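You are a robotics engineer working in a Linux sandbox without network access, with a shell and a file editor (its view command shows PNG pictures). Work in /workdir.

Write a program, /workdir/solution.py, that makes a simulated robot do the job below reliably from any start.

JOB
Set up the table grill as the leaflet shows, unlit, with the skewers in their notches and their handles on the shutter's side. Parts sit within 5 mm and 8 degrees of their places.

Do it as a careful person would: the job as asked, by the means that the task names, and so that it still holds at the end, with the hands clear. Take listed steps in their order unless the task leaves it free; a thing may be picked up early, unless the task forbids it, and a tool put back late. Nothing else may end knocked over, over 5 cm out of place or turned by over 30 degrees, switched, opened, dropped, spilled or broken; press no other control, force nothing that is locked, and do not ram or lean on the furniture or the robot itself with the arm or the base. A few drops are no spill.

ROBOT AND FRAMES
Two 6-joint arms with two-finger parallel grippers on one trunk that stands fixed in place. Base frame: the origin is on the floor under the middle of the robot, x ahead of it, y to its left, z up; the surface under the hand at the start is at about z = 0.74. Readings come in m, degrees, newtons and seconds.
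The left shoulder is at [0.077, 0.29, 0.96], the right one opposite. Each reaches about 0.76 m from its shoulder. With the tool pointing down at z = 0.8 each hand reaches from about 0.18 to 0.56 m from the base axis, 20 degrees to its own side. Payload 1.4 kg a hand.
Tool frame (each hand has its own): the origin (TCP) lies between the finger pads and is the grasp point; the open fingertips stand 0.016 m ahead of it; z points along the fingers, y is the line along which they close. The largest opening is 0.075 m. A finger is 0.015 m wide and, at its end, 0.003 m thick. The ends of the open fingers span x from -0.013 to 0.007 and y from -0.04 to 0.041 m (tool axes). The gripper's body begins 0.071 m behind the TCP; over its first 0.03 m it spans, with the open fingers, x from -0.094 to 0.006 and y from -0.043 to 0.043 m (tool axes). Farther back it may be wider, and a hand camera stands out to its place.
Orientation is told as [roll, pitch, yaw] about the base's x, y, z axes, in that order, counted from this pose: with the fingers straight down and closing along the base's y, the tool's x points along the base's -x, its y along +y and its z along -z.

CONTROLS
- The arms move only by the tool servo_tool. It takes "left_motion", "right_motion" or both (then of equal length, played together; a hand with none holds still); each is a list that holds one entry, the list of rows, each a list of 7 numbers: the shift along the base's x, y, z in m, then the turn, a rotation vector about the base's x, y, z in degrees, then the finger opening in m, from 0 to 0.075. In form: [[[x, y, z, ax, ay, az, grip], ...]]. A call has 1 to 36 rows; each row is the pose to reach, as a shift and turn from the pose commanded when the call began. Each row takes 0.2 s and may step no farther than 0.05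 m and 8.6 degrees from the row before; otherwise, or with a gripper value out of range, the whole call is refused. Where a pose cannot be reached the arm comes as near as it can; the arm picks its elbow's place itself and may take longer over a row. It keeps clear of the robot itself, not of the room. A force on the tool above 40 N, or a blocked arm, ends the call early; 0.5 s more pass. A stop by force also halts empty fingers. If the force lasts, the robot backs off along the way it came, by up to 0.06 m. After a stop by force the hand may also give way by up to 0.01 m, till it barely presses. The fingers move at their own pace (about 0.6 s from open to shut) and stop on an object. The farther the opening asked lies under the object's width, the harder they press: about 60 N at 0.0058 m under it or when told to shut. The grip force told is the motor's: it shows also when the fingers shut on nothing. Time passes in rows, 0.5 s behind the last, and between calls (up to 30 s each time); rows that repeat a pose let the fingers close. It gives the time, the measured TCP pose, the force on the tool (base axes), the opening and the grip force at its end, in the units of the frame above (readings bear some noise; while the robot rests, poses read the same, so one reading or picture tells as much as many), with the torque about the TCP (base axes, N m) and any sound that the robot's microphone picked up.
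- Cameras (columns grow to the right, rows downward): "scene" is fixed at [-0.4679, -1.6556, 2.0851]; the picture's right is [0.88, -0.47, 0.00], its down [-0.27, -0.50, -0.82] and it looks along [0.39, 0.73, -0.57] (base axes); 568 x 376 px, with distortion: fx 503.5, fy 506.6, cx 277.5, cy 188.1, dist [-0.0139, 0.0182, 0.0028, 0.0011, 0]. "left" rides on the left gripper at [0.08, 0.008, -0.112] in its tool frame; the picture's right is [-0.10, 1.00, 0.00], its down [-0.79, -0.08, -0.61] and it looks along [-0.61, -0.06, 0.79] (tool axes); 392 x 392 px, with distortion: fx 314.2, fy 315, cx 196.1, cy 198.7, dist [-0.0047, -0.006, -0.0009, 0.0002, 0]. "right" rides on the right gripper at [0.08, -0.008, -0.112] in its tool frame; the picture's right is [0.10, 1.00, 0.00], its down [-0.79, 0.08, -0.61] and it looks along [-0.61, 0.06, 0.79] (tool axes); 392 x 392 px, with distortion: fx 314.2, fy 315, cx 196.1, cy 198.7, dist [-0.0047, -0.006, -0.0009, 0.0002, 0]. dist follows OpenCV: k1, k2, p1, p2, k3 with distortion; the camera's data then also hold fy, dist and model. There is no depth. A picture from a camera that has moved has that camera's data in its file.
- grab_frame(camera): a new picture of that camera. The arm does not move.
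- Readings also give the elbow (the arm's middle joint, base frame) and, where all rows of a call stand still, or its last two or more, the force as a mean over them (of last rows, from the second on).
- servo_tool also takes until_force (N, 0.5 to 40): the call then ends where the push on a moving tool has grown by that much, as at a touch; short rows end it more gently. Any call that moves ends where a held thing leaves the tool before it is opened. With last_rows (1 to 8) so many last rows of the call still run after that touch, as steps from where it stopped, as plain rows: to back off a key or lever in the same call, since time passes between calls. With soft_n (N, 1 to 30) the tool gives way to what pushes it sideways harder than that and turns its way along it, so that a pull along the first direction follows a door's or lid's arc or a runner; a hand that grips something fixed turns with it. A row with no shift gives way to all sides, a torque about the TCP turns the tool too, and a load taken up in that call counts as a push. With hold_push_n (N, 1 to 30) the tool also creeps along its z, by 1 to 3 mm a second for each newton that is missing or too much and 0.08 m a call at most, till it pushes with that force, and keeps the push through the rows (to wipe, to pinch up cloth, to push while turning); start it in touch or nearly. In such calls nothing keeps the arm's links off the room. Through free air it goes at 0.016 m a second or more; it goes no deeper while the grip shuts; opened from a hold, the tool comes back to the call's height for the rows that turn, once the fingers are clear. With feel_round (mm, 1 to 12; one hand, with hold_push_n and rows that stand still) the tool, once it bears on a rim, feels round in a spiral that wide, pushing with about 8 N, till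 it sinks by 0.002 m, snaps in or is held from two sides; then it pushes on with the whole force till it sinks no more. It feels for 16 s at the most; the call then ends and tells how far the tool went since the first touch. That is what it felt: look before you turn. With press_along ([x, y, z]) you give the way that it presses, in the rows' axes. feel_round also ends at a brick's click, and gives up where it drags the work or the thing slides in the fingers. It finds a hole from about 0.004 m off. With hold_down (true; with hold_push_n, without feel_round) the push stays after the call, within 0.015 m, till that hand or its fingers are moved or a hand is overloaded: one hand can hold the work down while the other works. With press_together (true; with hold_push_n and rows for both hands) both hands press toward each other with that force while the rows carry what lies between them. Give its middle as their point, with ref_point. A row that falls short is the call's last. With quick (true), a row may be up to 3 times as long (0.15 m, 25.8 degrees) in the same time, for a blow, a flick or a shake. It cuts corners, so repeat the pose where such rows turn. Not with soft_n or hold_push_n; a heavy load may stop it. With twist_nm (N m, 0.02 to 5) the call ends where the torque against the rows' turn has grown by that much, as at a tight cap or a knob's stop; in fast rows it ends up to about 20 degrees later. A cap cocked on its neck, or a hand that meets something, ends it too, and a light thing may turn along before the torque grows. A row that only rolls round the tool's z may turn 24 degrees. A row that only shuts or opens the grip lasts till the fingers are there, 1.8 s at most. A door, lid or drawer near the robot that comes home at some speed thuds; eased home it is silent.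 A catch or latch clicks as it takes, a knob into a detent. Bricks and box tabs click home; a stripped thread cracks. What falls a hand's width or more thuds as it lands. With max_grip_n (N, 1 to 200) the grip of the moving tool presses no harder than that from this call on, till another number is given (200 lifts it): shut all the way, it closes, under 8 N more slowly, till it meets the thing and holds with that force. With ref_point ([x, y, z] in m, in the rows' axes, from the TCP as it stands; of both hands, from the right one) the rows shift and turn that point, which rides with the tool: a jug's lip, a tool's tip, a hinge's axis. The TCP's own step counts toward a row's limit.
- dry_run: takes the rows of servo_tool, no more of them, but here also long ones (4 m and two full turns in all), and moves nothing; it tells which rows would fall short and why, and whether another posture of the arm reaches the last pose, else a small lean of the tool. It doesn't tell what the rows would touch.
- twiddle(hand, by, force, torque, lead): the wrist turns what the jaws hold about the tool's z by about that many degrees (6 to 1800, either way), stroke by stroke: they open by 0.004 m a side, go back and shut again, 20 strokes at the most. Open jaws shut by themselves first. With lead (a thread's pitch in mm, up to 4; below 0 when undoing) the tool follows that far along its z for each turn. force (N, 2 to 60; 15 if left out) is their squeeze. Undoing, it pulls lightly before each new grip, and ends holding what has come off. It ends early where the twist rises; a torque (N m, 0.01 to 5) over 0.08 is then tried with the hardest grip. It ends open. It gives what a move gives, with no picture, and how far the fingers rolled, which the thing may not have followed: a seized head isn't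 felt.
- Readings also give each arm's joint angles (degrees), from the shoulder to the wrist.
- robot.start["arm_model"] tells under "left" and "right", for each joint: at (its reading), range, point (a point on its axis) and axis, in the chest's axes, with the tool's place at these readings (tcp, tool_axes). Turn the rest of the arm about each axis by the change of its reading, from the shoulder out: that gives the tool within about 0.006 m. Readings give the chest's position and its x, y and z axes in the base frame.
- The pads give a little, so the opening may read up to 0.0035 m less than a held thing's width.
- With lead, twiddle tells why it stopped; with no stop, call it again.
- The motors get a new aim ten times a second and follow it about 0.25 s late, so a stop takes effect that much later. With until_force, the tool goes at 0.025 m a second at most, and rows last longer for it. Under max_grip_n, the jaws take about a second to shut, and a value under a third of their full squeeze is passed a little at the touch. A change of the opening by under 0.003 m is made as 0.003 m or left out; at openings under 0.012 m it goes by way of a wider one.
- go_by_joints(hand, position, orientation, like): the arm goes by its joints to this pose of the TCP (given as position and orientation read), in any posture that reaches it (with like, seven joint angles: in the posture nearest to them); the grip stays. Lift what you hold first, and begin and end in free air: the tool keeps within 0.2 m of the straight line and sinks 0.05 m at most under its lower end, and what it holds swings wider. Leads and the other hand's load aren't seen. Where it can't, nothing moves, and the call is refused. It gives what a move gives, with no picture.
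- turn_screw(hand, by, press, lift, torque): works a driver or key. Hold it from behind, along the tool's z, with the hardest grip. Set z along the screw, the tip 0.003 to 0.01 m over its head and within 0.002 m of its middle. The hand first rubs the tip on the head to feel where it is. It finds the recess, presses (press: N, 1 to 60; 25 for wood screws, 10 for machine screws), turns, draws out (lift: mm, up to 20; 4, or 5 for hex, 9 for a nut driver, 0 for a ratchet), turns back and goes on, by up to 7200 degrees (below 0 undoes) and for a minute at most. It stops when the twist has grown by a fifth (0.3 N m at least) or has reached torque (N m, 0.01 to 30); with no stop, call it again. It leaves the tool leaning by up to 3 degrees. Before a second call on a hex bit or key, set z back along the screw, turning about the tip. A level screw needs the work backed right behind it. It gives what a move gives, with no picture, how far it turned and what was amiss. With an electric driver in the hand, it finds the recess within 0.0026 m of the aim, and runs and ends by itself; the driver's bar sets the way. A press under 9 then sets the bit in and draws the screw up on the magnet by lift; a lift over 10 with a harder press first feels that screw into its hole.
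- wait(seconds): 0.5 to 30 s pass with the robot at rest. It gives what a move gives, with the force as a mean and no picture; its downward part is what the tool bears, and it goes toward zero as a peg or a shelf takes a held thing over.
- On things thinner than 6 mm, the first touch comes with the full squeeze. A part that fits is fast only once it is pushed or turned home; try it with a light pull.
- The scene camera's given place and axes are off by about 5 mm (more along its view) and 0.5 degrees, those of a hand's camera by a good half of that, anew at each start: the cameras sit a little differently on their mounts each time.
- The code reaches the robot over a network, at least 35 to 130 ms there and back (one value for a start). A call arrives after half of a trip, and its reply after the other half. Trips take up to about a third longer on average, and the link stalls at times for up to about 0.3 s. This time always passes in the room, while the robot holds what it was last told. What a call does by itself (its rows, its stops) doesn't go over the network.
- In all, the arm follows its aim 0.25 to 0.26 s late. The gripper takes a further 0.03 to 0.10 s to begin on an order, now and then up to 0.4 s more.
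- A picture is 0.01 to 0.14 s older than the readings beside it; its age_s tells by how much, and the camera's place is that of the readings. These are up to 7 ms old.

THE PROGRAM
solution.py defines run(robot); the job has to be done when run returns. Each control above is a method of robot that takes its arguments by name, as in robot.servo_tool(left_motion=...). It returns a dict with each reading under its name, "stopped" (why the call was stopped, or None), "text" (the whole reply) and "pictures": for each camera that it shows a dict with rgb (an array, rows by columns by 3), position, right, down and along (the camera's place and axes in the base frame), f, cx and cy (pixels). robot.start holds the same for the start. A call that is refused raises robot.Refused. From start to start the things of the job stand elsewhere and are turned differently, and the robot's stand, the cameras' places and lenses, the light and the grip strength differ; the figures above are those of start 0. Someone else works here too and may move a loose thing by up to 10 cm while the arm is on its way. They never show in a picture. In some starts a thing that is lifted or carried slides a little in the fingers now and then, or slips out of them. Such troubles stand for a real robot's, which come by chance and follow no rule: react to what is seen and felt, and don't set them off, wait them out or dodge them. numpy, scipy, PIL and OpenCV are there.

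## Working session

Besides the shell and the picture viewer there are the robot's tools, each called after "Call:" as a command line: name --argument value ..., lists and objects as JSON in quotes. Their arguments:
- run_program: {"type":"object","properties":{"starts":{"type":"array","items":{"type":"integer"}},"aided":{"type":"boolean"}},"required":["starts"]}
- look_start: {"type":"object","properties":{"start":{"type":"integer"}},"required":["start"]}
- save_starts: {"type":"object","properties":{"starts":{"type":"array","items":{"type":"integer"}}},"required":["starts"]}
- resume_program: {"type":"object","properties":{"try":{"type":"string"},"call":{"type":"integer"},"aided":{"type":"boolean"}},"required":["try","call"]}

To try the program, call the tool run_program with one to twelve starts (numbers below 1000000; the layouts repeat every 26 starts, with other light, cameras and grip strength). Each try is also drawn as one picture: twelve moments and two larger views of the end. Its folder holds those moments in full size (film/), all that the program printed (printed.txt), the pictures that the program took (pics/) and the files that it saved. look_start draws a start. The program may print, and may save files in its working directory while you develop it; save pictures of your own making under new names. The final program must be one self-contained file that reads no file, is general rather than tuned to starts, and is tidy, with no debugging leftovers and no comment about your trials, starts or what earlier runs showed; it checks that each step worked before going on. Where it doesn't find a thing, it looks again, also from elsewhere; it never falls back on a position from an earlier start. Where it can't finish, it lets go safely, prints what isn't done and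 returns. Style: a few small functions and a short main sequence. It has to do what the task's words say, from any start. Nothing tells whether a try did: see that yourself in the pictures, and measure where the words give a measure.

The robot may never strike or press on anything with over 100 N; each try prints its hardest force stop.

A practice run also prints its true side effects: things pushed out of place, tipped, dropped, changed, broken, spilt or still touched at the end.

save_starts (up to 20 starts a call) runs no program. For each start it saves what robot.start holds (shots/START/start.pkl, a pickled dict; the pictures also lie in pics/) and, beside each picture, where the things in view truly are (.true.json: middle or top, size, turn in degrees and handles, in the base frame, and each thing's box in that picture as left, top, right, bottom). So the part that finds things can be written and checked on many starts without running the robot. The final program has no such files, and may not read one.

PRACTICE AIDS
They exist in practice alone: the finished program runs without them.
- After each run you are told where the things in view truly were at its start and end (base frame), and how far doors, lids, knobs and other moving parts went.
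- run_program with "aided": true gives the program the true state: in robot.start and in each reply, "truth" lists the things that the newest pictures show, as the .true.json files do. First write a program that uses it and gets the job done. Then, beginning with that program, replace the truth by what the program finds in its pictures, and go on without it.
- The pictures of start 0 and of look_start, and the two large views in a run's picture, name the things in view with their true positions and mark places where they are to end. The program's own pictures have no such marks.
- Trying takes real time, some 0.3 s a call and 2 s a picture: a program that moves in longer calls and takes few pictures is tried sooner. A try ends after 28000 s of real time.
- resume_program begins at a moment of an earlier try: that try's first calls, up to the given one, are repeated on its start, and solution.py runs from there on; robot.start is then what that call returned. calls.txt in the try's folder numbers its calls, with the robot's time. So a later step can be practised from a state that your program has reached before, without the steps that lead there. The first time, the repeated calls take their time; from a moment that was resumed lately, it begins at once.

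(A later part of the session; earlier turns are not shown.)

```bash
cd /workdir; ls; wc -l src/*.py; cat src/a_geo.py src/b_see.py
```

```text
build.py
c1.py
c2.py
c3.py
cam.py
cases
ch.py
ch2.py
ch3.py
ch4.py
ch5.py
ch6.py
ch7.py
ci.py
ci2.py
ci3.py
ci4.py
ci5.py
core.py
cs.py
d1.py
drawlay.py
ds.py
e1.py
e2.py
e3.py
ed.py
en.py
f1.py
f2.py
far.py
far2.py
far3.py
far4.py
far5.py
far6.py
g1.py
g2.pkl
g2.py
g3.pkl
g3.py
g4.pkl
g4.py
hl.py
hs.py
ins.py
j1.py
j2.py
kin.py
l1.py
l2.py
l3.py
lay.py
layouts.pkl
lg.py
lib0.py
mkins.py
mklay.py
mv.py
ov.py
p1.py
p2.pkl
p2.py
pc.py
pg.py
ph1.py
ph2.py
ph3.py
pics
plot.py
replay.py
rk1.py
rk2.py
rk3.py
rk4.py
ro1.py
rp.py
rpl.py
runs
sheet.py
shots
sk1.py
sk2.py
sk3.py
sk4.py
sk5.py
solution.py
src
st1.py
st2.py
st3.py
st4.py
st5.py
start0
sv1.py
sv2.py
sv3.py
t1.py
t10.py
t11.py
t12.py
t13.py
t14.py
t15.py
t16.py
t16s.py
t2.py
t3.py
t4.py
t5.py
t6.py
t7.py
t8.py
t9.py
truth.py
u1.py
u2.py
u3.py
u4.py
u5.py
view
x_dbg.py
x_fric.py
x_main.py
x_survey.py
x_tow.py
   305 src/a_geo.py
   209 src/b_see.py
   218 src/c_arm.py
    91 src/d_plan.py
   102 src/e_find.py
   193 src/f_bench.py
   148 src/g_grip.py
   303 src/h_hand.py
   189 src/i_slide.py
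   107 src/j_main.py
  1865 total
"""Sets up the table grill as its leaflet shows.

The hand cameras find every part by fitting its shape to their pictures. The same fits calibrate the arms, so that
grips and placings, which are planned clear of everything around, land within about a millimetre.
Lengths are in metres and angles in radians, except in the tables of measures (millimetres and degrees).
"""
import itertools
from collections import Counter, namedtuple
from contextlib import suppress
from copy import copy
from functools import cached_property, lru_cache
from types import SimpleNamespace

import cv2
import numpy as np
from numpy.linalg import inv, norm
from scipy.linalg import block_diag
from scipy.ndimage import maximum_filter
from scipy.sparse.csgraph import dijkstra
from scipy.spatial.transform import Rotation
from scipy.special import expit

MM, DEG = 1e-3, np.pi / 180
TABLE = 0.74
OPEN = 0.075
X, Y, Z = 0, 1, 2
RNG = np.random.default_rng(0)


class Trouble(Exception):
    """A step did not work out."""


SETBACKS = Trouble, ValueError  # the latter: a fit or a plan with nothing to go by


# ---------------------------------------------------------------- poses (4 x 4, any number of them at once)

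def shift(x=0.0, y=0.0, z=0.0):
    place = np.stack(np.broadcast_arrays(x, y, z), -1)
    pose = np.tile(np.eye(4), place.shape[:-1] + (1, 1))
    pose[..., :3, 3] = place
    return pose


def turn(axis, angle):
    pose = np.tile(np.eye(4), np.shape(angle) + (1, 1))
    i, j = (axis + 1) % 3, (axis + 2) % 3
    pose[..., i, i] = pose[..., j, j] = np.cos(angle)
    pose[..., j, i], pose[..., i, j] = np.sin(angle), -np.sin(angle)
    return pose


def twist(move):
    """The pose made of a shift and a rotation vector."""
    pose = shift(move[..., 0], move[..., 1], move[..., 2])
    pose[..., :3, :3] = Rotation.from_rotvec(move[..., 3:].reshape(-1, 3)).as_matrix().reshape(pose[..., :3, :3].shape)
    return pose


def untwist(pose):
    turns = Rotation.from_matrix(pose[..., :3, :3].reshape(-1, 3, 3)).as_rotvec()
    return np.concatenate([pose[..., :3, 3], turns.reshape(pose[..., :3, 3].shape)], -1)


def apply(pose, points):
    return points @ np.swapaxes(pose[..., :3, :3], -1, -2) + pose[..., None, :3, 3]


def unit(vectors):
    return vectors / (norm(vectors, axis=-1, keepdims=True) + 1e-12)


def six(millimetres, degrees):
    """Three lengths and three angles; one number stands for all three."""
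    return np.r_[np.broadcast_to(millimetres, 3) * MM, np.broadcast_to(degrees, 3) * DEG]


def combinations(*choices):
    """One flat array for each list of choices, together holding every combination."""
    return [grid.ravel() for grid in np.meshgrid(*choices, indexing='ij')]


def between(start, end, step=0.01, angle=3 * DEG):
    """The poses of a straight move, without its start."""
    move = untwist(inv(start) @ end)
    count = int(max(norm(move[:3]) / step, norm(move[3:]) / angle)) + 1
    return start @ twist(np.arange(1, count + 1)[:, None] / count * move)


# ---------------------------------------------------------------- shapes

def box_distance(points, boxes):
    """Signed distance of points (..., 3) from each of the boxes (n, 3, 2)."""
    x, y, z = (np.maximum(boxes[:, i, 0] - points[..., i, None], points[..., i, None] - boxes[:, i, 1]) for i in range(3))
    return np.sqrt(x.clip(0) ** 2 + y.clip(0) ** 2 + z.clip(0) ** 2) + np.minimum(np.maximum(np.maximum(x, y), z), 0)


def box_edges(boxes, step):
    """Points on the outer and inner edges of a union of boxes, the edges' directions, and the ways out of the solid."""
    edges = [np.zeros((3, 0, 3))]
    for box, axis, a, b in itertools.product(boxes, range(3), (0, 1), (0, 1)):
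        way, u, v = np.roll(np.eye(3), -axis, 0)
        count = int(np.ptp(box[axis]) / step + 0.5)
        along = box[axis, 0] + np.ptp(box[axis]) * (np.arange(count) + 0.5) / max(count, 1)
        line = along[:, None] * way + u * box[:, a] + v * box[:, b]
        sides = np.array([u + v, u - v, v - u, -u - v])
        filled = (box_distance(line[:, None] + 0.2 * MM * sides, boxes) < 0).any(-1)
        edges.append(np.stack([line, 0 * line + way, filled @ -sides])[:, filled.sum(1) % 2 == 1])
    return np.concatenate(edges, 1)


def mirrored(boxes, axis):
    """The boxes (x from, x to, y from, y to, z from, z to) and their mirror images."""
    images = np.array(boxes, float).reshape(-1, 3, 2)
    images[:, axis] = -images[:, axis, ::-1]
    return list(boxes) + images.reshape(-1, 6).tolist()


def lump(middle, half, profile, squareness, axis=X):
    """The corners of a rounded body: rings round an axis, scaled as the profile says."""
    angle = np.arange(16) * np.pi / 8
    ring = np.stack([np.cos(angle), np.sin(angle)], 1)
    ring /= norm(ring, squareness, axis=1, keepdims=True)
    points = [(side * along, *(scale * point)) for along, scale in profile for side in (-1, 1) for point in ring]
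    return np.roll(points, axis, 1) * half + middle


class Shape:
    """A union of boxes and rounded lumps, given in millimetres."""

    def __init__(self, boxes=(), lumps=(), step=3):
        self.boxes = np.reshape(boxes, (-1, 3, 2)) * MM
        self.lumps = [np.array(points) * MM for points in lumps]
        self.step = step * MM
        around = np.reshape([np.stack([p.min(0), p.max(0)], 1) for p in self.lumps], (-1, 3, 2))
        self.solids = np.concatenate([self.boxes, around])
        self.cores = np.concatenate([self.boxes, around + np.ptp(around, axis=2)[..., None] * [0.12, -0.12]])
        self.bounds = np.stack([self.solids[..., 0].min(0), self.solids[..., 1].max(0)], 1)
        self.middle, self.size = self.bounds.mean(1), np.ptp(self.bounds, axis=1)
        self.foot = np.array(list(itertools.product(*self.bounds[:2], [0])))

    @cached_property
    def edges(self):
        return box_edges(self.boxes, self.step)

    @cached_property
    def skin(self):
        """Points that stand for the shape in checks for clearance."""
        return np.vstack([box_edges(self.boxes, 5 * MM)[0][::2], *(points[::2] for points in self.lumps)])

    def rolled(self, angle):
        """The shape's pose when it is turned about the line through its middle."""
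        return shift(z=self.middle[Z]) @ turn(X, angle) @ shift(z=-self.middle[Z])

    def lowest(self, pose):
        return apply(pose, self.skin)[..., Z].min(-1)

    def outline(self, eye):
        """Points on the edges and the lumps' contours as seen from eye, their directions, and how far they may swell."""
        parts = [self.edges * np.reshape((1, 1, 0.35 * MM), (3, 1, 1))]
        for corners in self.lumps:
            middle = corners.mean(0)
            rays = (corners - eye) @ np.linalg.svd([middle - eye])[2].T
            flat = (rays[:, 1:] / np.abs(rays[:, :1]) * norm(middle - eye)).astype(np.float32)
            ring = cv2.convexHull(flat, returnPoints=False)[:, 0]
            ring = np.r_[ring, ring[0]]
            length = np.r_[0, np.cumsum(norm(np.diff(flat[ring], axis=0), axis=1))]
            along = np.arange(self.step / 2, length[-1], self.step)
            points = np.stack([np.interp(along, length, c) for c in corners[ring].T], 1)
            ways = unit(np.diff(corners[ring], axis=0)[np.searchsorted(length, along) - 1])
            outs = unit(np.cross(ways, points - eye))
            parts.append([points, ways, outs * np.sign(np.sum(outs * (points - middle))) * 0.8 * MM])
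        return np.concatenate(parts, 1)


def hidden(points, eye, boxes):
    """Whether a box lies between the eye and each point."""
    way = (eye - points)[..., None, :] + 1e-9
    a, b = (boxes[..., 0] + 1e-4 - points[..., None, :]) / way, (boxes[..., 1] - 1e-4 - points[..., None, :]) / way
    enter, leave = np.minimum(a, b).max(-1), np.maximum(a, b).min(-1)
    return ((leave > np.maximum(enter, 0.01)) & (enter < 1)).any(-1)


def skewer_shape(pieces):
    return Shape([(-70, 66, -1.6, 1.6, 8.9, 12.1), (-100, -70, -4.5, 4.5, 8.5, 12.5)], pieces, 2.5)


# Each shape stands on z = 0 with its length along x. The grill's shutter side is -y; a skewer's handle is at -x.
SHAPES = {
    'grill': Shape(
        [(-130, 130, -50, 50, 6, 20.5), (-31.9, 31.9, -76.9, -66, 12, 16.6)]
        + mirrored([(-130, 130, 50, 66, 6, 100), (-114, 114, 40, 50, 20.5, 46)], Y)
        + mirrored([(114, 130, -50, 50, 20.5, 86.6), (114, 130, -37.8, 37.8, 86.6, 100), (102, 114, -40, 40, 20.5, 46),
                    (114, 130, 48.2, 50, 86.6, 100), (114, 130, -50, -48.2, 86.6, 100), (84, 96, -66.8, -66, 8, 84),
                    (29.3, 31.9, -76.9, -66, 16.6, 45), (21.1, 29.3, -76.9, -74.4, 16.6, 45)], X), step=4),
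    'shutter': Shape([(-28, 28, -3, 3, 0, 45)], step=2),
    'holder': Shape([(-36, 36, -16, 16, 0, 4)] + mirrored([(-36, 36, 4.2, 16, 4, 16)], Y)
                    + mirrored([(29.5, 36, -4.2, 4.2, 4, 16)], X)),
    'pan': Shape([(-100, 100, -38, 38, 0, 2.5), (-18, 18, -2.7, 2.7, 2.5, 24)]
                 + mirrored([(-100, 100, 36, 38, 2.5, 10)], Y) + mirrored([(98, 100, -36, 36, 2.5, 10)], X)),
    'grate': Shape([(-55, 55, -9.2, 9.2, 0, 5.3), (-15.5, 15.5, -3.6, 3.6, 5.3, 24)]
                   + mirrored([(-55, 55, 40, 48.5, 0, 5.3)], Y)
                   + mirrored([(45.2, 55, -40, 40, 0, 5.3)]
                              + [(x - 4.15, x + 4.15, -40, 40, 0, 5.3) for x in (7.05, 21.15, 35.25)], X)),
    'charcoal': Shape(lumps=[lump((0, 0, 11.5), (42.5, 12.5, 11.5), [(1, .5), (.92, .72), (.7, .94), (.3, 1)], 3)]),
    'rail': Shape([(-130, 130, -4.5, 4.5, 0, 17.5)]
                  + mirrored([(x + 2.6, end - 2.6, -4.5, 4.5, 17.5, 20.5) for x, end in ((0, 44), (44, 88), (88, 132.6))]
                             + [(x + 6, end - 6, -4.5, 4.5, 20.5, 24) for x, end in ((0, 44), (44, 88), (88, 133))], X)),
    'chicken': skewer_shape([lump((x, 0, z), half, [(1, .55), (.75, .88), (.3, 1)], 2.8) for x, z, *half in (
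        (-22.5, 9.8, 13.3, 14.4, 11.9), (0.3, 10.8, 12.5, 14.5, 11.9), (25.8, 9.6, 11.2, 13.3, 11.4))]),
    'leek': skewer_shape([lump((x, 0, 10.5), (10.7, 14.4, 10.7), [(1, .93), (.94, 1)], 2, Y) for x in (-23, 0.7, 24.4)]),
    'platter': Shape([(-95, 95, -130, 130, 0, 4)] + mirrored([(-87, 87, 126, 130, 4, 8)], Y)
                     + mirrored([(91, 95, -122, 122, 4, 8)], X), step=6),
    'leaflet': Shape([(-215, 215, 0, 60, -30, 335)], step=6),
    # Where the hands never go, seen from the grill: its work place ends there.
    'beyond': Shape([(-1400, -480, -900, 900, -100, 900), (410, 900, -280, 400, 0, 35), (450, 900, 150, 400, 0, 350)]),
    # Where things may be that have not been found yet, seen from the grill and from the robot.
    'unsurveyed': Shape([(-900, 900, -300, 400, 0, 60), (-330, 270, 170, 400, 0, 120), (-330, 270, 230, 400, 0, 300)]),
    'unknown': Shape([(150, 900, -900, 900, 700, 850), (520, 900, -900, 900, 700, 1050)]),
    'hand': Shape([(-95, 115, -60, 60, -280, 20)]),
    'trunk': Shape([(-100, 175, -430, 430, 783, 873)]),
    'shoulders': Shape([(-110, -30, -40, 40, 866, 1700)] + mirrored([(10, 115, 250, 350, 866, 1000)], Y)),
}


def clearance(points, radii, obstacles):
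    """How far each set of balls (m, n, 3) stays from the table and the obstacles (shape, pose); exact up to 3 cm."""
    radii = np.broadcast_to(radii, points.shape[:-1])
    gap = np.minimum((points[..., Z] - TABLE - radii).min(1), 0.03)
    middles = points.mean(1)
    sizes = (norm(points[:1] - middles[:1, None], axis=2) + radii[:1]).max(initial=0)
    for shape, pose in obstacles:
        back = inv(pose)
        sets = np.flatnonzero(box_distance(apply(back, middles), shape.bounds[None])[:, 0] - sizes < gap.clip(0))
        local = apply(back, points[sets])
        out = np.abs(local - shape.middle) - shape.size / 2
        out = np.maximum(np.maximum(out[..., X], out[..., Y]), out[..., Z]) - radii[sets]
        rows, balls = np.nonzero(out < gap[sets, None].clip(0))
        np.minimum.at(gap, sets[rows], box_distance(local[rows, balls], shape.solids).min(-1) - radii[rows, balls])
    return gap


def elbow_room(shape, poses, obstacles):
    """How far a shape at each of the poses stays from the obstacles, leaving the table aside."""
    up = shift(z=0.03)
    return clearance(apply(up @ poses, shape.skin), 0.0, [(other, up @ pose) for other, pose in obstacles])


# ---------------------------------------------------------------- the arm and its gripper

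DOWN = turn(Y, np.pi)  # the tool pointing straight down, its camera on the robot's side
LINKS = [((0, 0, 0), Z), ((0.02, 0, 0), Y), ((0, 0, 0.264), Y), ((-0.06, 0, 0.245), Y), ((0, 0, 0.0739), X),
         ((0, 0, 0), Z)]
FLANGE = shift(0.0441, 0, 0.1663)
LIMITS = np.array([(-135, -70, 37, -86, -75, -116), (135, 116, 165, 86, 75, 116)]) * DEG
TIP = 16 * MM
SIGHT_LINE = unit(np.array([-0.08, 0, 0.123]))  # from the camera to the pads, in the tool's frame
# Cross-sections of a finger: z, x from, x to, and y from, y to as counted from the pad.
FINGER = np.array([(16, -5, 6, 0, 2.5), (-11, -29, 6, 0.5, 7.5), (-32, -49, 6, 1, 16), (-45, -70, 6, 1.3, 21),
                   (-53, -94, 6, 1.5, 24), (-70, -94, 6, 1.5, 24)]) * MM


def chain(joints):
    """The frames of the six joints and of the tool, seen from the arm's foot."""
    frames = [np.eye(4)]
    for i, (offset, axis) in enumerate(LINKS):
        frames.append(frames[-1] @ shift(*offset) @ turn(axis, joints[..., i]))
    return frames[1:] + [frames[-1] @ FLANGE]


def solve_joints(tool, least_bend=0.0):
    """The joint angles for tool poses seen from the arm's foot; the elbow keeps the least bend if the arm is too short."""
    upper, fore, bend, link = 0.264, np.hypot(0.06, 0.245), np.arctan2(0.06, 0.245), 0.0739
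    wrist = (tool @ inv(FLANGE))[..., :3, 3]
    heading = np.arctan2(wrist[..., Y], wrist[..., X])
    hand = turn(Z, -heading) @ tool
    pitch = np.arctan2(hand[..., X, Z], hand[..., Z, Z]) % (2 * np.pi)
    out = np.hypot(wrist[..., X], wrist[..., Y]) - 0.02 - link * np.sin(pitch)
    up = wrist[..., Z] - link * np.cos(pitch)
    cosine = np.clip((out ** 2 + up ** 2 - upper ** 2 - fore ** 2) / (2 * upper * fore), -1, np.cos(least_bend))
    elbow = np.arccos(cosine)
    shoulder = np.arctan2(out, up) - np.arctan2(fore * np.sin(elbow), upper + fore * cosine)
    return np.stack([heading, shoulder, elbow + bend, pitch - shoulder - elbow - bend,
                     -np.arcsin(hand[..., Y, Z].clip(-1, 1)), np.arctan2(hand[..., Y, X], hand[..., Y, Y])], -1)


def finger_pieces(width):
    """The corners of the convex pieces of both fingers, those at the tips first."""
    return [np.array([(x, side * (width / 2 + y), z) for z, *spans in FINGER[i:i + 2]
                      for x in spans[:2] for y in spans[2:]]) for i in range(len(FINGER) - 1) for side in (-1, 1)]


@lru_cache(maxsize=None)
def hand_balls():
    """Points that cover the shut gripper and its camera in the tool's frame, how they move as it opens, and radii."""
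    balls = []
    for z, side in itertools.product(np.r_[16:-30:-4, -34:-72:-9] * MM, (-1, 1)):
        x0, x1, y0, y1 = (np.interp(-z, -FINGER[:, 0], column) for column in FINGER[:, 1:].T)
        balls += [(x, side * y1, z, side / 2, 0) for x in np.linspace(x0, x1, int((x1 - x0) / 0.018) + 2)]
        balls += [(x, side * y0, z, side / 2, 0) for x in (x0, x1)]
    balls += [(x, y, -0.079, 0, 0.009) for x in np.linspace(-0.086, -0.002, 7) for y in (-0.036, 0, 0.036)]
    balls += [(-0.044, 0, -0.11, 0, 0.035), (-0.044, 0, -0.166, 0, 0.05), (0.087, 0, -0.122, 0, 0.021)]
    balls = np.array(balls + [(x, 0, -0.118, 0, 0.008) for x in (0, 0.02, 0.04, 0.06)])
    return balls[:, :3], balls[:, 3:4] * (0, 1, 0), balls[:, 4]


# ---------------------------------------------------------------- pictures

def camera_pose(picture):
    pose = shift(*picture['position'])
    pose[:3, :3] = Rotation.from_matrix(np.array([picture[key] for key in ('right', 'down', 'along')]).T).as_matrix()
    return pose


def project(lens, points):
    """The pixels of points given in the camera's frame."""
    depth = np.maximum(points[..., Z], 1e-3)
    x, y = (points[..., X] / depth).clip(-1.5, 1.5), (points[..., Y] / depth).clip(-1.5, 1.5)
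    k1, k2, p1, p2 = lens['dist'][:4]
    r = x * x + y * y
    scale = 1 + k1 * r + k2 * r * r
    return np.stack([lens['cx'] + lens['f'] * (x * scale + 2 * p1 * x * y + p2 * (r + 2 * x * x)),
                     lens['cy'] + lens['fy'] * (y * scale + p1 * (r + 2 * y * y) + 2 * p2 * x * y)], -1)


def lookup(image, pixels):
    """The image's values at the pixels, nought outside."""
    column, row = np.moveaxis(np.rint(pixels).astype(int), -1, 0)
    height, width = image.shape[-2:]
    inside = (column >= 0) & (column < width) & (row >= 0) & (row < height)
    return image[..., row.clip(0, height - 1), column.clip(0, width - 1)] * inside


def unobstructed(lens, mount, width):
    """Which pixels the hand's own gripper leaves free."""
    free = np.zeros(lens['rgb'].shape[:2], np.uint8)
    free[1:-1, 1:-1] = 1
    body = np.array(list(itertools.product((-0.094, 0.007), (-0.07, 0.07), (-0.064, -0.09))))
    for piece in finger_pieces(width) + [body]:
        cv2.fillConvexPoly(free, cv2.convexHull(np.rint(project(lens, apply(inv(mount), piece))).astype(np.int32)), 0)
    return cv2.erode(free, np.ones((7, 7), np.uint8)) > 0


DARK, PALE, RED, AMBER, GREEN = range(5)
# Charcoal is as dark as the grates, but it darkens towards its contour and hides their slots. What speaks for it, every
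# 1.5 mm from well inside the contour to just outside: a rise in brightness, an edge along it, and an edge across it.
SHADING = np.array([(-4, -4, -5, -4, 2, 5, 3, 2, 2), (0, 0, -2, -1, 2, 4, 8, 5, 0), (0, 0, 0, -2, -6, -6, -2, 2, 1)])


class View:
    """A picture of a hand camera, and the means to fit shapes to it."""

    def __init__(self, picture, free):
        self.picture, self.free = picture, free
        self.tones = cv2.GaussianBlur(np.sqrt(picture['rgb'].astype(np.float32)), (0, 0), 0.7)
        self.logs = np.log(cv2.GaussianBlur(picture['rgb'].astype(np.float32), (0, 0), 0.8) + 4)

    @cached_property
    def edge_maps(self):
        """For two blurs and twelve directions, how much edge there is near each pixel."""
        dx, dy = (cv2.Sobel(self.tones, cv2.CV_32F, *order) / 8 for order in ((1, 0), (0, 1)))
        strongest = (dx * dx + dy * dy).argmax(-1)[..., None]
        dx, dy = (np.take_along_axis(d, strongest, -1)[..., 0] for d in (dx, dy))
        strength, angle = np.minimum(np.hypot(dx, dy), 0.4) * self.free, np.arctan2(dy, dx)
        sharp = [strength * np.square(np.square(np.square(np.cos(angle - k * np.pi / 12)))) for k in range(12)]
        return [[np.uint8(cv2.GaussianBlur(edges, (0, 0), blur) * 630) for edges in sharp] for blur in (2.5, 1.3)]

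    @cached_property
    def colours(self):
        """How well each pixel suits each of the COLOURS, judged against the wood of the table."""
        light, warm, green = np.moveaxis(self.logs @ np.float32([[1 / 3, 1, -0.45], [1 / 3, 0, 1], [1 / 3, -1, -0.55]]), -1, 0)
        wood = self.free * np.exp(-((warm - 0.42) / 0.12) ** 2 - ((green - 0.02) / 0.05) ** 2) + 1e-6
        for _ in range(3):
            warm, green = warm - np.average(warm, weights=wood), green - np.average(green, weights=wood)
            wood = self.free * np.exp(-(warm / 0.09) ** 2 - (green / 0.025) ** 2) + 1e-6
        warm = warm - (cv2.medianBlur(np.uint8(warm.clip(0, 0.3) * 255), 101) / 255) * (warm / 0.1).clip(0, 1)  # shade is warmer
        light = light - np.average(light, weights=wood)
        light = light - cv2.blur(light * wood, (91, 91)) / (cv2.blur(wood, (91, 91)) + 0.01)
        grey = expit((0.17 * np.minimum(abs(light), 0.9) - 0.17 - warm) / 0.03) * expit((0.04 - green) / 0.02)
        ruddy, yellow = expit((warm - 0.2) / 0.05), expit((green - 0.09 * warm + 0.01) / 0.02)
        leek = expit((green - 0.09) / 0.02) * expit((0.2 - warm) / 0.04)
        return np.float32([grey * expit(-light / 0.06), grey * expit(light / 0.06), ruddy * (1 - yellow), ruddy * yellow, leek])

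    def nearest_edges(self, pixels, normals, reach):
        """How far along each normal the likeliest edge lies, and whether there is one."""
        steps = np.arange(-reach - 1, reach + 1.1, 0.5)
        across = pixels[:, None] + steps[:, None] * normals[:, None]
        profile = np.mean([cv2.remap(self.tones, (across + k * normals[:, None, ::-1] * (1, -1)).astype(np.float32),
                                     None, cv2.INTER_LINEAR, borderMode=cv2.BORDER_REPLICATE) for k in range(-2, 3)], 0)
        slope = norm(profile[:, 2:] - profile[:, :-2], axis=-1)
        before, here, after, steps = slope[:, :-2], slope[:, 1:-1], slope[:, 2:], steps[2:-2]
        peaks = (here >= before) & (here > after) & (here > 0.2)
        score = peaks * np.minimum(here, 1.5) * np.exp(-(steps / reach) ** 2)
        best = np.arange(len(pixels)), score.argmax(1)
        fine = 0.25 * (before - after)[best] / np.minimum((before - 2 * here + after)[best], -1e-6)
        return steps[best[1]] + fine.clip(-0.25, 0.25), peaks[best]


class Sight:
    """The outline of a shape in a view. The shape's pose is given in the camera's frame, as are those of the blockers."""

    def __init__(self, view, shape, pose, blockers):
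        self.view, self.shape, self.pose, self.blockers = view, shape, pose, blockers
        points, ways, swells = shape.outline(inv(pose)[:3, 3])
        seen = lookup(view.free, project(view.picture, apply(pose, points)))
        for other, place in [(shape, pose), *blockers]:
            local, eye = apply(inv(place) @ pose, points), inv(place)[:3, 3]
            if other is shape or hidden(local[seen], eye, other.bounds[None]).any():
                seen[seen] = ~hidden(local[seen], eye, other.cores)
        self.points, self.swells, rough = points[seen], swells[seen], np.flatnonzero(seen) >= shape.edges.shape[1]
        along = np.diff(project(view.picture, apply(pose, self.points + np.multiply.outer((0, MM), ways[seen]))), axis=0)[0]
        normals, self.weights = unit(along)[:, ::-1] * (-1, 1), np.minimum(norm(along, axis=1), 1) + 1e-9
        # A lump's contour may be some pixels off; points that run in a rare direction have more votes.
        self.normals = normals * (1 + rough * 0.6 * MM * view.picture['f'] / norm(apply(pose, self.points), axis=1))[:, None]
        rarity = np.sum(normals @ inv(normals.T * self.weights @ normals + 3 * np.eye(2)) * normals, 1)
        self.votes = np.sqrt(self.weights) * (1 + self.weights.sum() * rarity)

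    def moved(self, move):
        return Sight(self.view, self.shape, self.pose @ twist(move), self.blockers)

    def scores(self, level, moves):
        """How well the outline lies on blurred edges after each of the twists."""
        marks = np.cumsum(self.votes)
        some = np.searchsorted(marks, np.linspace(0, marks[-1], 120, endpoint=False))
        bins = np.rint(np.arctan2(*self.normals[some].T[::-1]) * 12 / np.pi).astype(int) % 12
        pixels = project(self.view.picture, apply(self.pose @ twist(moves), self.points[some]))
        return sum(lookup(edges, pixels[:, bins == k]).sum(1) for k, edges in enumerate(self.view.edge_maps[level]))

    def shading(self, moves):
        """How much the picture looks like charcoal along the outline after each of the twists; about one if it is."""
        outs, (out, along) = unit(self.swells), combinations(np.arange(-9, 5, 1.5) * MM, (-MM, 0, MM))
        ways = unit(np.cross(outs, self.points - inv(self.pose)[:3, 3]))
        points = self.points[:, None] + out[:, None] * outs[:, None] + along[:, None] * ways[:, None]
        pixels = np.float32(project(self.view.picture, apply(self.pose @ twist(moves), points.reshape(-1, 3))))
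        light = cv2.remap(self.view.logs.mean(-1), pixels, None, cv2.INTER_LINEAR, borderMode=cv2.BORDER_REPLICATE)
        light = light.reshape(len(moves), -1, 10, 3)
        rise, across = np.tanh(np.diff(light.mean(-1)) / 0.2), np.tanh(abs(light[..., :-1, 2] - light[..., :-1, 0]) / 0.3)
        return (rise @ SHADING[0] + abs(rise) @ SHADING[1] + across @ SHADING[2]) @ self.votes / self.votes.mean() / 720

    def misfits(self, poses, swells, reach):
        """For each point: how a step from the first pose and swell to each later one moves it across the outline, how far
        off the nearest edge lies, how far that can be trusted, and its votes."""
        pixels = project(self.view.picture, apply(poses, self.points + swells[:, None, None] * self.swells))
        offsets, found = self.view.nearest_edges(pixels[0], self.normals, reach)
        steps = np.sum((pixels[1:] - pixels[0]) * self.normals, -1) / np.sum(self.normals ** 2, -1)
        return np.c_[steps.T, offsets, found * self.weights * min(2, 300 / len(found)), self.votes]


def fit(sights, spread):
    """The twist that lays a shape on the pictures, its covariance, and the share of the outline that fits."""
    return max((fine_fit(sights, spread, start) for start in [np.zeros(6), *rough_fits(sights, spread)]),
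               key=lambda fit: fit[2] - 0.004 * fit[0] @ inv(spread) @ fit[0])


def fit_with_leeway(sights, spread, leeways, jumps=()):
    """A fit, and by which of the leeways it takes the shape to have moved: by none, unless that fits clearly better.

    The jumps are other poses in which the shape may lie, seen from the expected one.
    """
    best, merit, still = None, -1, np.zeros(6)
    for penalty, leeway, jump in [(0, still, still), *((0.06, still, jump) for jump in map(untwist, jumps)),
                                  *((0.08 * rank, leeway, still) for rank, leeway in enumerate(leeways, 1))]:
        if merit < 1 - penalty:
            move, left, share = fit([sight.moved(jump) for sight in sights], spread + np.diag(leeway ** 2))
            if share - penalty > merit:
                best, merit = (untwist(twist(jump) @ twist(move)), left, share, leeway), share - penalty
    return best


def fit_charcoal(sights):
    """The twist that lays a stick of charcoal on its pictures in the grill, and how well it then fits."""
    best, spread = np.zeros((1, 6)), six((7, 7, 0.01), (0.01, 0.01, 9))
    for scale in (1, 0.3, 0.15, 0.1):
        tries = np.resize(best, (600, 6)) + scale * spread * RNG.normal(size=(600, 6))
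        seen = [sight for sight in (sight.moved(best[0]) for sight in sights) if len(sight.points) >= 12]
        scores = sum(sight.shading(tries - best[0]) for sight in seen) / len(sights) - 0.03 * norm(tries / spread, axis=1) ** 2
        best = tries[np.argsort(-scores)[:int(12 + 20 * scale)]]
    return np.median(best, 0), scores.max()


def rough_fits(sights, spread):
    """A few unlike twists, out of many drawn from the spread (a covariance), that lay the outline on edges."""
    sights, best = [sight for sight in sights if len(sight.points) >= 12], np.zeros((1, 6))
    for level, scale, count in ((0, 1.3, 1500), (0, 0.35, 600), (1, 0.2, 600), (1, 0.1, 600)) * bool(sights):
        tries = np.resize(best, (count, 6)) + scale * RNG.normal(size=(count, 6)) @ np.linalg.cholesky(spread).T
        scores = sum(sight.scores(level, tries) for sight in sights) * (1 - 0.004 * np.sum(tries @ inv(spread) * tries, 1))
        tries, best = tries[np.argsort(-scores)], []
        pixels = np.hstack([project(s.view.picture, apply(s.pose @ twist(tries), s.shape.foot)) for s in sights])
        while len(tries) and len(best) < 20:
            best.append(tries[0])
            unlike = norm(pixels - pixels[0], axis=2).mean(1) > 4
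            tries, pixels = tries[unlike], pixels[unlike]
    return best[:5]


def fine_fit(sights, spread, start):
    move, firmness = np.r_[start, 0], inv(block_diag(spread, 1))
    poses, sights = [sight.pose for sight in sights], [sight.moved(start) for sight in sights]
    for reach in (4, 3, 2, 2, 1.5):
        nudged = move + 1e-5 * np.eye(8, 7, -1)
        rows = [sight.misfits(pose @ twist(nudged[:, :6]), nudged[:, 6], reach)
                for pose, sight in zip(poses, sights) if len(sight.points) >= 12]
        if not rows:
            return np.zeros(6), spread, 0.0
        rows = np.vstack(rows)
        slopes, (offsets, weights, votes), step = rows[:, :7] / 1e-5, rows[:, 7:].T, np.zeros(7)
        for _ in range(5):
            misfit = offsets - slopes @ step
            trust = weights / (1 + (misfit / (0.35 * reach)) ** 2)
            left = inv(slopes.T * trust @ slopes + firmness)
            step = left @ (slopes.T @ (trust * offsets) - firmness @ move)
        move = move + step
    return move[:6], left[:6, :6], np.average((weights > 0) & (np.abs(misfit) < 1), weights=votes)
```

```bash
cd /workdir; cat src/c_arm.py src/d_plan.py
```

```text
# ---------------------------------------------------------------- what is known, and how well

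class Belief:
    """One Kalman filter over all small unknowns: the errors of the arms and cameras and of the things' places."""

    def __init__(self):
        self.values, self.spread = np.zeros(0), np.zeros((0, 0))

    def add(self, doubt):
        slots = slice(len(self.values), len(self.values) + len(doubt))
        self.values, self.spread = np.r_[self.values, 0 * doubt], block_diag(self.spread, np.diag(doubt ** 2))
        return slots

    def fade(self, slots, doubt, keep=0.0):
        """Forgets some unknowns, wholly or in part."""
        self.values[slots] *= keep
        self.spread[slots] *= keep
        self.spread[:, slots] *= keep
        self.spread[slots, slots] += (1 - keep ** 2) * np.diag(doubt ** 2)

    def widen(self, slots, doubt):
        """Allows that some unknowns have changed."""
        self.spread[slots, slots] += np.diag(doubt ** 2)

    def expect(self, predict, noise):
        """A predicted pose, how its twist depends on the unknowns, and its covariance."""
        pose = predict(self.values)
        slopes = untwist(inv(pose) @ predict(self.values + 1e-6 * np.eye(len(self.values)))).T / 1e-6
        return pose, slopes, slopes @ self.spread @ slopes.T + np.diag(noise ** 2)

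    def learn(self, predict, noise, seen, left):
        """Takes in that a picture moved the predicted pose to seen and cut its covariance down to left."""
        before = self.values
        _, slopes, spread = self.expect(predict, noise)
        gain = self.spread @ slopes.T @ inv(spread)
        for _ in range(3):
            surprise = untwist(inv(predict(self.values)) @ seen) + slopes @ (self.values - before)
            self.values = before + gain @ surprise
        self.spread = self.spread - gain @ (spread - left) @ gain.T
        self.spread = (self.spread + self.spread.T) / 2


BELIEF = Belief()


class Frame:
    """A pose known roughly: a base pose, on a carrier if there is one, times a small unknown twist."""

    def __init__(self, base, doubt, carrier=None):
        self.slots, self.base, self.carrier = BELIEF.add(doubt), base, carrier

    def put(self, base, doubt, carrier=None):
        self.base, self.carrier = base, carrier
        BELIEF.fade(self.slots, doubt)

    def loosen(self, doubt):
        """Keeps the pose but allows that it has changed."""
        self.put(self.base @ twist(BELIEF.values[self.slots]), doubt, self.carrier)

    def pose_for(self, values):
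        own = self.base @ twist(values[..., self.slots])
        return own if self.carrier is None else self.carrier.pose_for(values) @ own

    @property
    def pose(self):
        return self.pose_for(BELIEF.values)


class Thing(Frame):
    def __init__(self, kind, base, doubt, carrier=None):
        super().__init__(base, doubt, carrier)
        self.kind, self.shape, self.origin = kind, SHAPES[kind], base
        self.corrections, self.inspected = 0, False

    @property
    def middle(self):
        return apply(self.pose, self.shape.middle[None])[0]


# ---------------------------------------------------------------- driving an arm

OFFSETS = np.array([1, 1.5, 1.5, 3, 3, 3]) * DEG  # how far the joints may be from their readings
DRIFT = six(0.8, 0.2)  # the part of the tool's error that changes from place to place
LEAST_BEND = 20 * DEG  # a straighter elbow makes the force reading run wild


class Arm:
    """One arm with its camera. Joint angles are those read; poses are the true ones as far as known."""

    def __init__(self, robot, side):
        self.robot, self.side, self.sign = robot, side, 1 if side == 'left' else -1
        self.foot = Frame(shift(0.06, 0.3 * self.sign, 0.96), six(5, 0.7))
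        self.offsets, self.sag, self.drift = map(BELIEF.add, (OFFSETS, np.ones(3) * DEG, DRIFT))
        self.joints, self.aim, self.grip, self.held = np.zeros(6), None, OPEN, None
        self.note(robot.start)
        self.lens = robot.start['pictures'][side]
        self.camera = Frame(inv(self.reading) @ camera_pose(self.lens), six(3, 0.4), self)

    def note(self, reply):
        self.reading = shift(*reply[self.side + '_position']) @ DOWN
        tilt = Rotation.from_euler('xyz', reply[self.side + '_orientation'], degrees=True)
        self.reading[:3, :3] = tilt.as_matrix() @ self.reading[:3, :3]
        joints = solve_joints(inv(self.foot.base) @ self.reading)
        BELIEF.fade(self.drift, DRIFT, 0.97 * np.exp(-norm(joints - self.joints) / 1.5))
        self.joints, self.width = joints, reply[self.side + '_gripper_width']
        self.force = np.array(reply[self.side + '_force'])

    def joint_errors(self, values, joints):
        lever = np.sin(np.cumsum(joints[..., 1:4], -1)) * (0.5, 0.5, 0.3)
        lever = np.cumsum(lever[..., ::-1], -1)[..., ::-1] - (0.7, 0.4, 0)
        return values[..., self.offsets] + (values[..., self.sag] * lever) @ np.eye(6)[1:4]

    def pose_for(self, values, joints=None):
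        joints = self.joints if joints is None else joints
        tool = chain(joints + self.joint_errors(values, joints))[-1]
        return self.foot.pose_for(values) @ tool @ twist(values[..., self.drift])

    @property
    def pose(self):
        return self.pose_for(BELIEF.values)

    def joints_for(self, tools):
        tools = inv(self.foot.pose) @ tools @ inv(twist(BELIEF.values[self.drift]))
        true = solve_joints(tools, LEAST_BEND + BELIEF.values[self.offsets][2])
        return true - self.joint_errors(BELIEF.values, true - self.joint_errors(BELIEF.values, true))

    def slack(self, tools):
        """How far the joints stay within their limits at these poses; below zero the arm cannot get there."""
        joints = self.joints_for(tools)
        return np.minimum(joints - LIMITS[0], LIMITS[1] - joints).min(-1)

    def play(self, path, pace=1.0, touch=False):
        """Follows a path of joint angles; pace 1 is the fastest.

        Counting from the reading makes up for the arm's lag. After a touch it counts from the aim, lest force builds up.
        """
        path, self.aim = np.vstack([self.joints if self.aim is None else self.aim, path]), None
        path = np.vstack([path[:1], *(np.linspace(a, b, int(norm(b - a) / 0.02) + 2)[1:] for a, b in zip(path, path[1:]))])
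        poses = self.foot.base @ chain(path)[-1]
        steps = untwist(inv(poses[:-1]) @ poses[1:])
        effort = np.c_[norm(steps[:, :3], axis=1) / 0.04, norm(steps[:, 3:], axis=1) / (7 * DEG), abs(np.diff(path, axis=0)) / (9 * DEG)]
        effort = np.r_[0, np.cumsum(effort.max(1))] / pace
        marks = np.linspace(0, effort[-1], int(effort[-1]) + 2)
        marks = np.r_[marks, marks[-1], marks[-1]]  # the last rows let the arm come to rest
        rows = self.foot.base @ chain(np.stack([np.interp(marks, effort, angles) for angles in path.T], 1))[-1]
        for first in range(0, len(rows) - 1, 36):
            self.send(rows[first], rows[first + 1:first + 37])
        self.aim = path[-1] if touch else None

    def send(self, start, poses, **options):
        turns = Rotation.from_matrix(poses[:, :3, :3] @ start[:3, :3].T).as_rotvec(degrees=True)
        rows = np.c_[poses[:, :3, 3] - start[:3, 3], turns, np.full(len(poses), self.grip)]
        try:
            reply = self.robot.servo_tool(**{self.side + '_motion': [rows.tolist()]}, **options)
        except self.robot.Refused as refusal:
            raise Trouble(refusal)
        self.note(reply)
        if reply['stopped']:
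            raise Trouble(reply['stopped'])

    def move(self, *tools, pace=0.4, touch=False):
        """Straight moves from pose to pose; it tells by how far the tool fell short of the last."""
        self.play(self.joints_for(np.vstack([between(*leg) for leg in zip((self.pose, *tools), tools)])), pace, touch)
        return norm((self.pose - tools[-1])[:3, 3])

    def set_grip(self, width, **options):
        self.grip = float(np.clip(width, 0, OPEN))
        self.send(np.eye(4), np.eye(4)[None], **options)

    def look(self):
        picture = self.robot.grab_frame(camera=self.side)['pictures'][self.side]
        self.joints = solve_joints(inv(self.foot.base) @ camera_pose(picture) @ inv(self.camera.base))
        return Shot(self, picture, unobstructed(picture, inv(self.pose) @ self.camera.pose, self.width))

    def find_fingertips(self, picture):
        """Tells where the camera truly sits from where it sees the fingers."""
        tips = Thing('hand', np.eye(4), six(0.1, 0.05), self)
        tips.shape = Shape(lumps=[piece / MM for piece in finger_pieces(self.width)[:2]], step=1)
        Shot(self, picture, np.ones(picture['rgb'].shape[:2], bool)).locate(tips)


class Shot(View):
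    """A view together with the arm's posture when it was taken."""

    def __init__(self, arm, picture, free):
        super().__init__(picture, free)
        self.arm, self.joints = arm, arm.joints

    def eye_for(self, values):
        camera = self.arm.camera
        return self.arm.pose_for(values, self.joints) @ camera.base @ twist(values[..., camera.slots])

    @property
    def eye(self):
        return self.eye_for(BELIEF.values)

    def sight(self, thing, others=(), pose=None):
        """What the others leave in view of a thing's outline, at its own pose or at another."""
        back = inv(self.eye)
        blockers = [(other.shape, back @ other.pose) for other in others if other is not thing]
        return Sight(self, thing.shape, back @ (thing.pose if pose is None else pose), blockers)

    def locate(self, thing, others=(), least=0.5, leeways=(), start=None):
        """The share of a thing's outline that can be laid on edges; if that is enough, the belief learns from it."""
        def predict(values):
            return inv(self.eye_for(values)) @ thing.pose_for(values)
        noise, sights = six(0.3, 0.1), [self.sight(thing, others)]
        pose, _, spread = BELIEF.expect(predict, noise)
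        if start is None:
            move, left, share, leeway = fit_with_leeway(sights, spread, leeways if len(sights[0].points) > 20 else ())
        else:
            (move, left, share), leeway = fine_fit(sights, spread, untwist(inv(thing.pose) @ start)), np.zeros(6)
        if share >= least:
            BELIEF.widen(thing.slots, leeway)
            BELIEF.learn(predict, noise, pose @ twist(move), left)
        return share


# ---------------------------------------------------------------- finding a way

def hand_room(tools, widths, obstacles):
    """The clearance of the gripper at these poses and openings."""
    points, spreading, radii = hand_balls()
    return clearance(apply(tools, points + spreading * np.reshape(widths, (-1, 1, 1))), radii, obstacles)


def arm_room(arm, joints, obstacles):
    """The clearance of the gripper and of what it holds at these joint angles."""
    tools = arm.pose_for(BELIEF.values, joints)
    room = hand_room(tools, max(arm.width, arm.grip), obstacles)
    if arm.held:
        load = tools @ inv(arm.pose) @ arm.held.pose
        room = np.minimum(room, clearance(apply(load, arm.held.shape.skin), 0.0, obstacles))
    return room


def route(arm, goal, obstacles):
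    """Joint angles that lead to the goal, well clear of everything but near both ends."""
    ends = np.array([arm.joints, goal])
    tools, end_room = arm.pose_for(BELIEF.values, ends), arm_room(arm, ends, obstacles)
    exits = arm.joints_for(np.vstack([shift(z=up) @ tools @ shift(z=-back) for up in (0, 0.03, 0.07, 0.12)
                                      for back in (0, 0.03, 0.07)][1:]))
    for caution in (1, 0.7, 0.5, 0.3):
        def free(joints):
            away = norm(arm.pose_for(BELIEF.values, joints)[:, None, :3, 3] - tools[:, :3, 3], axis=-1)
            need = np.minimum((end_room - 0.3 * end_room.clip(0) - MM + 0.25 * caution * away).min(1), 0.025 * caution)
            return arm_room(arm, joints, obstacles) >= need
        nodes = ends[0] + RNG.uniform(-0.4, 1.4, (500, 1)).clip(0, 1) * (ends[1] - ends[0])
        nodes += RNG.uniform(0.03, 0.5, (500, 1)) * (RNG.normal(size=(500, 6)) * (0.6, 0.8, 1, 1, 1, 1) - np.eye(6)[1])
        nodes = np.vstack([exits, nodes]).clip(*LIMITS)
        way = shortest_way(np.vstack([ends, nodes[free(nodes)]]), free)
        if way is not None:
            return way
    raise Trouble('no free way for the %s arm' % arm.side)


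def shortest_way(nodes, free):
    """The shortest chain of free straight moves from the first node to the second, if there is one."""
    costs = norm((nodes[:, None] - nodes) * (1, 1, 0.8, 0.5, 0.5, 0.3), axis=-1) + 0.1
    checked = set()
    for _ in range(300):
        before, way = dijkstra(costs, indices=1, return_predecessors=True)[1], [0]
        while before[way[-1]] >= 0:
            way.append(before[way[-1]])
        if way[-1] != 1:
            return None
        for a, b in set(zip(way, way[1:])) - checked:
            if not free(np.linspace(nodes[a], nodes[b], int(costs[a, b] / 0.025) + 2)[1:-1]).all():
                costs[a, b] = costs[b, a] = 0
                break
            checked.add((a, b))
        else:
            return nodes[way[1:]]


def viewpoints(targets, near, far):
    """Many chance poses of the tool from which its camera looks at one of the targets, past the fingers."""
    targets = targets[RNG.integers(len(targets), size=4000)]
    yaw, tilt, lean = RNG.uniform((-110, -20, -25), (110, 40, 25), (len(targets), 3)).T * DEG
    spot = (0.08, 0, -0.112) + RNG.uniform(near, far, (len(targets), 1)) * (-np.sin(21 * DEG), 0, np.cos(21 * DEG))
    return shift(*targets.T) @ turn(Z, yaw) @ turn(Y, -tilt) @ turn(X, lean) @ DOWN @ shift(*-spot.T)


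def in_sight(arm, tools, points, screens):
    """How large each point's surroundings would show from each pose of the tool; nought if behind a screen."""
    mount = inv(arm.pose) @ arm.camera.pose
    eyes, free = tools @ mount, unobstructed(arm.lens, mount, max(arm.width, arm.grip))
    local = apply(inv(eyes), points)
    seen = lookup(free, project(arm.lens, local)) & (local[..., Z] > 0)
    load = [(arm.held.shape.cores, tools @ inv(arm.pose) @ arm.held.pose)] if arm.held else []
    for boxes, pose in screens + load:
        back, (rows, columns) = np.broadcast_to(inv(pose), tools.shape), np.nonzero(seen)
        seen[rows, columns] = ~hidden(apply(back, points)[rows, columns], (back @ eyes)[rows, :3, 3], boxes)
    return seen * 0.3 * (eyes[:, None, Z, 3] - points[:, Z]) / np.sum(local ** 2, -1)


def precision(arm, tools, thing, screens):
    """How well a shot from each pose of the tool would pin down a thing's pose, from nought to one."""
    points, ways, _ = thing.shape.outline((inv(thing.pose) @ shift(*thing.middle + (0, 0, 1)))[:3, 3])
    some = RNG.permutation(len(points))[:150]
    points, ways = apply(thing.pose, points[some]), ways[some] @ thing.pose[:3, :3].T
    sizes = in_sight(arm, tools, points, screens + [(thing.shape.cores, thing.pose)]).clip(0, 1.4)
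    rays = points - (tools @ inv(arm.pose) @ arm.camera.pose)[:, None, :3, 3]
    normals = np.cross(rays, ways) * (sizes / norm(rays, axis=-1))[..., None]
    slopes = np.concatenate([normals, np.cross(points - thing.middle, normals) / 0.05], -1)
    spread = inv(0.4 * np.swapaxes(slopes, 1, 2) @ slopes + 0.04 * np.eye(6))
    return (1 + np.trace(spread, axis1=1, axis2=2)) ** -0.5 * sizes.any(1)
```

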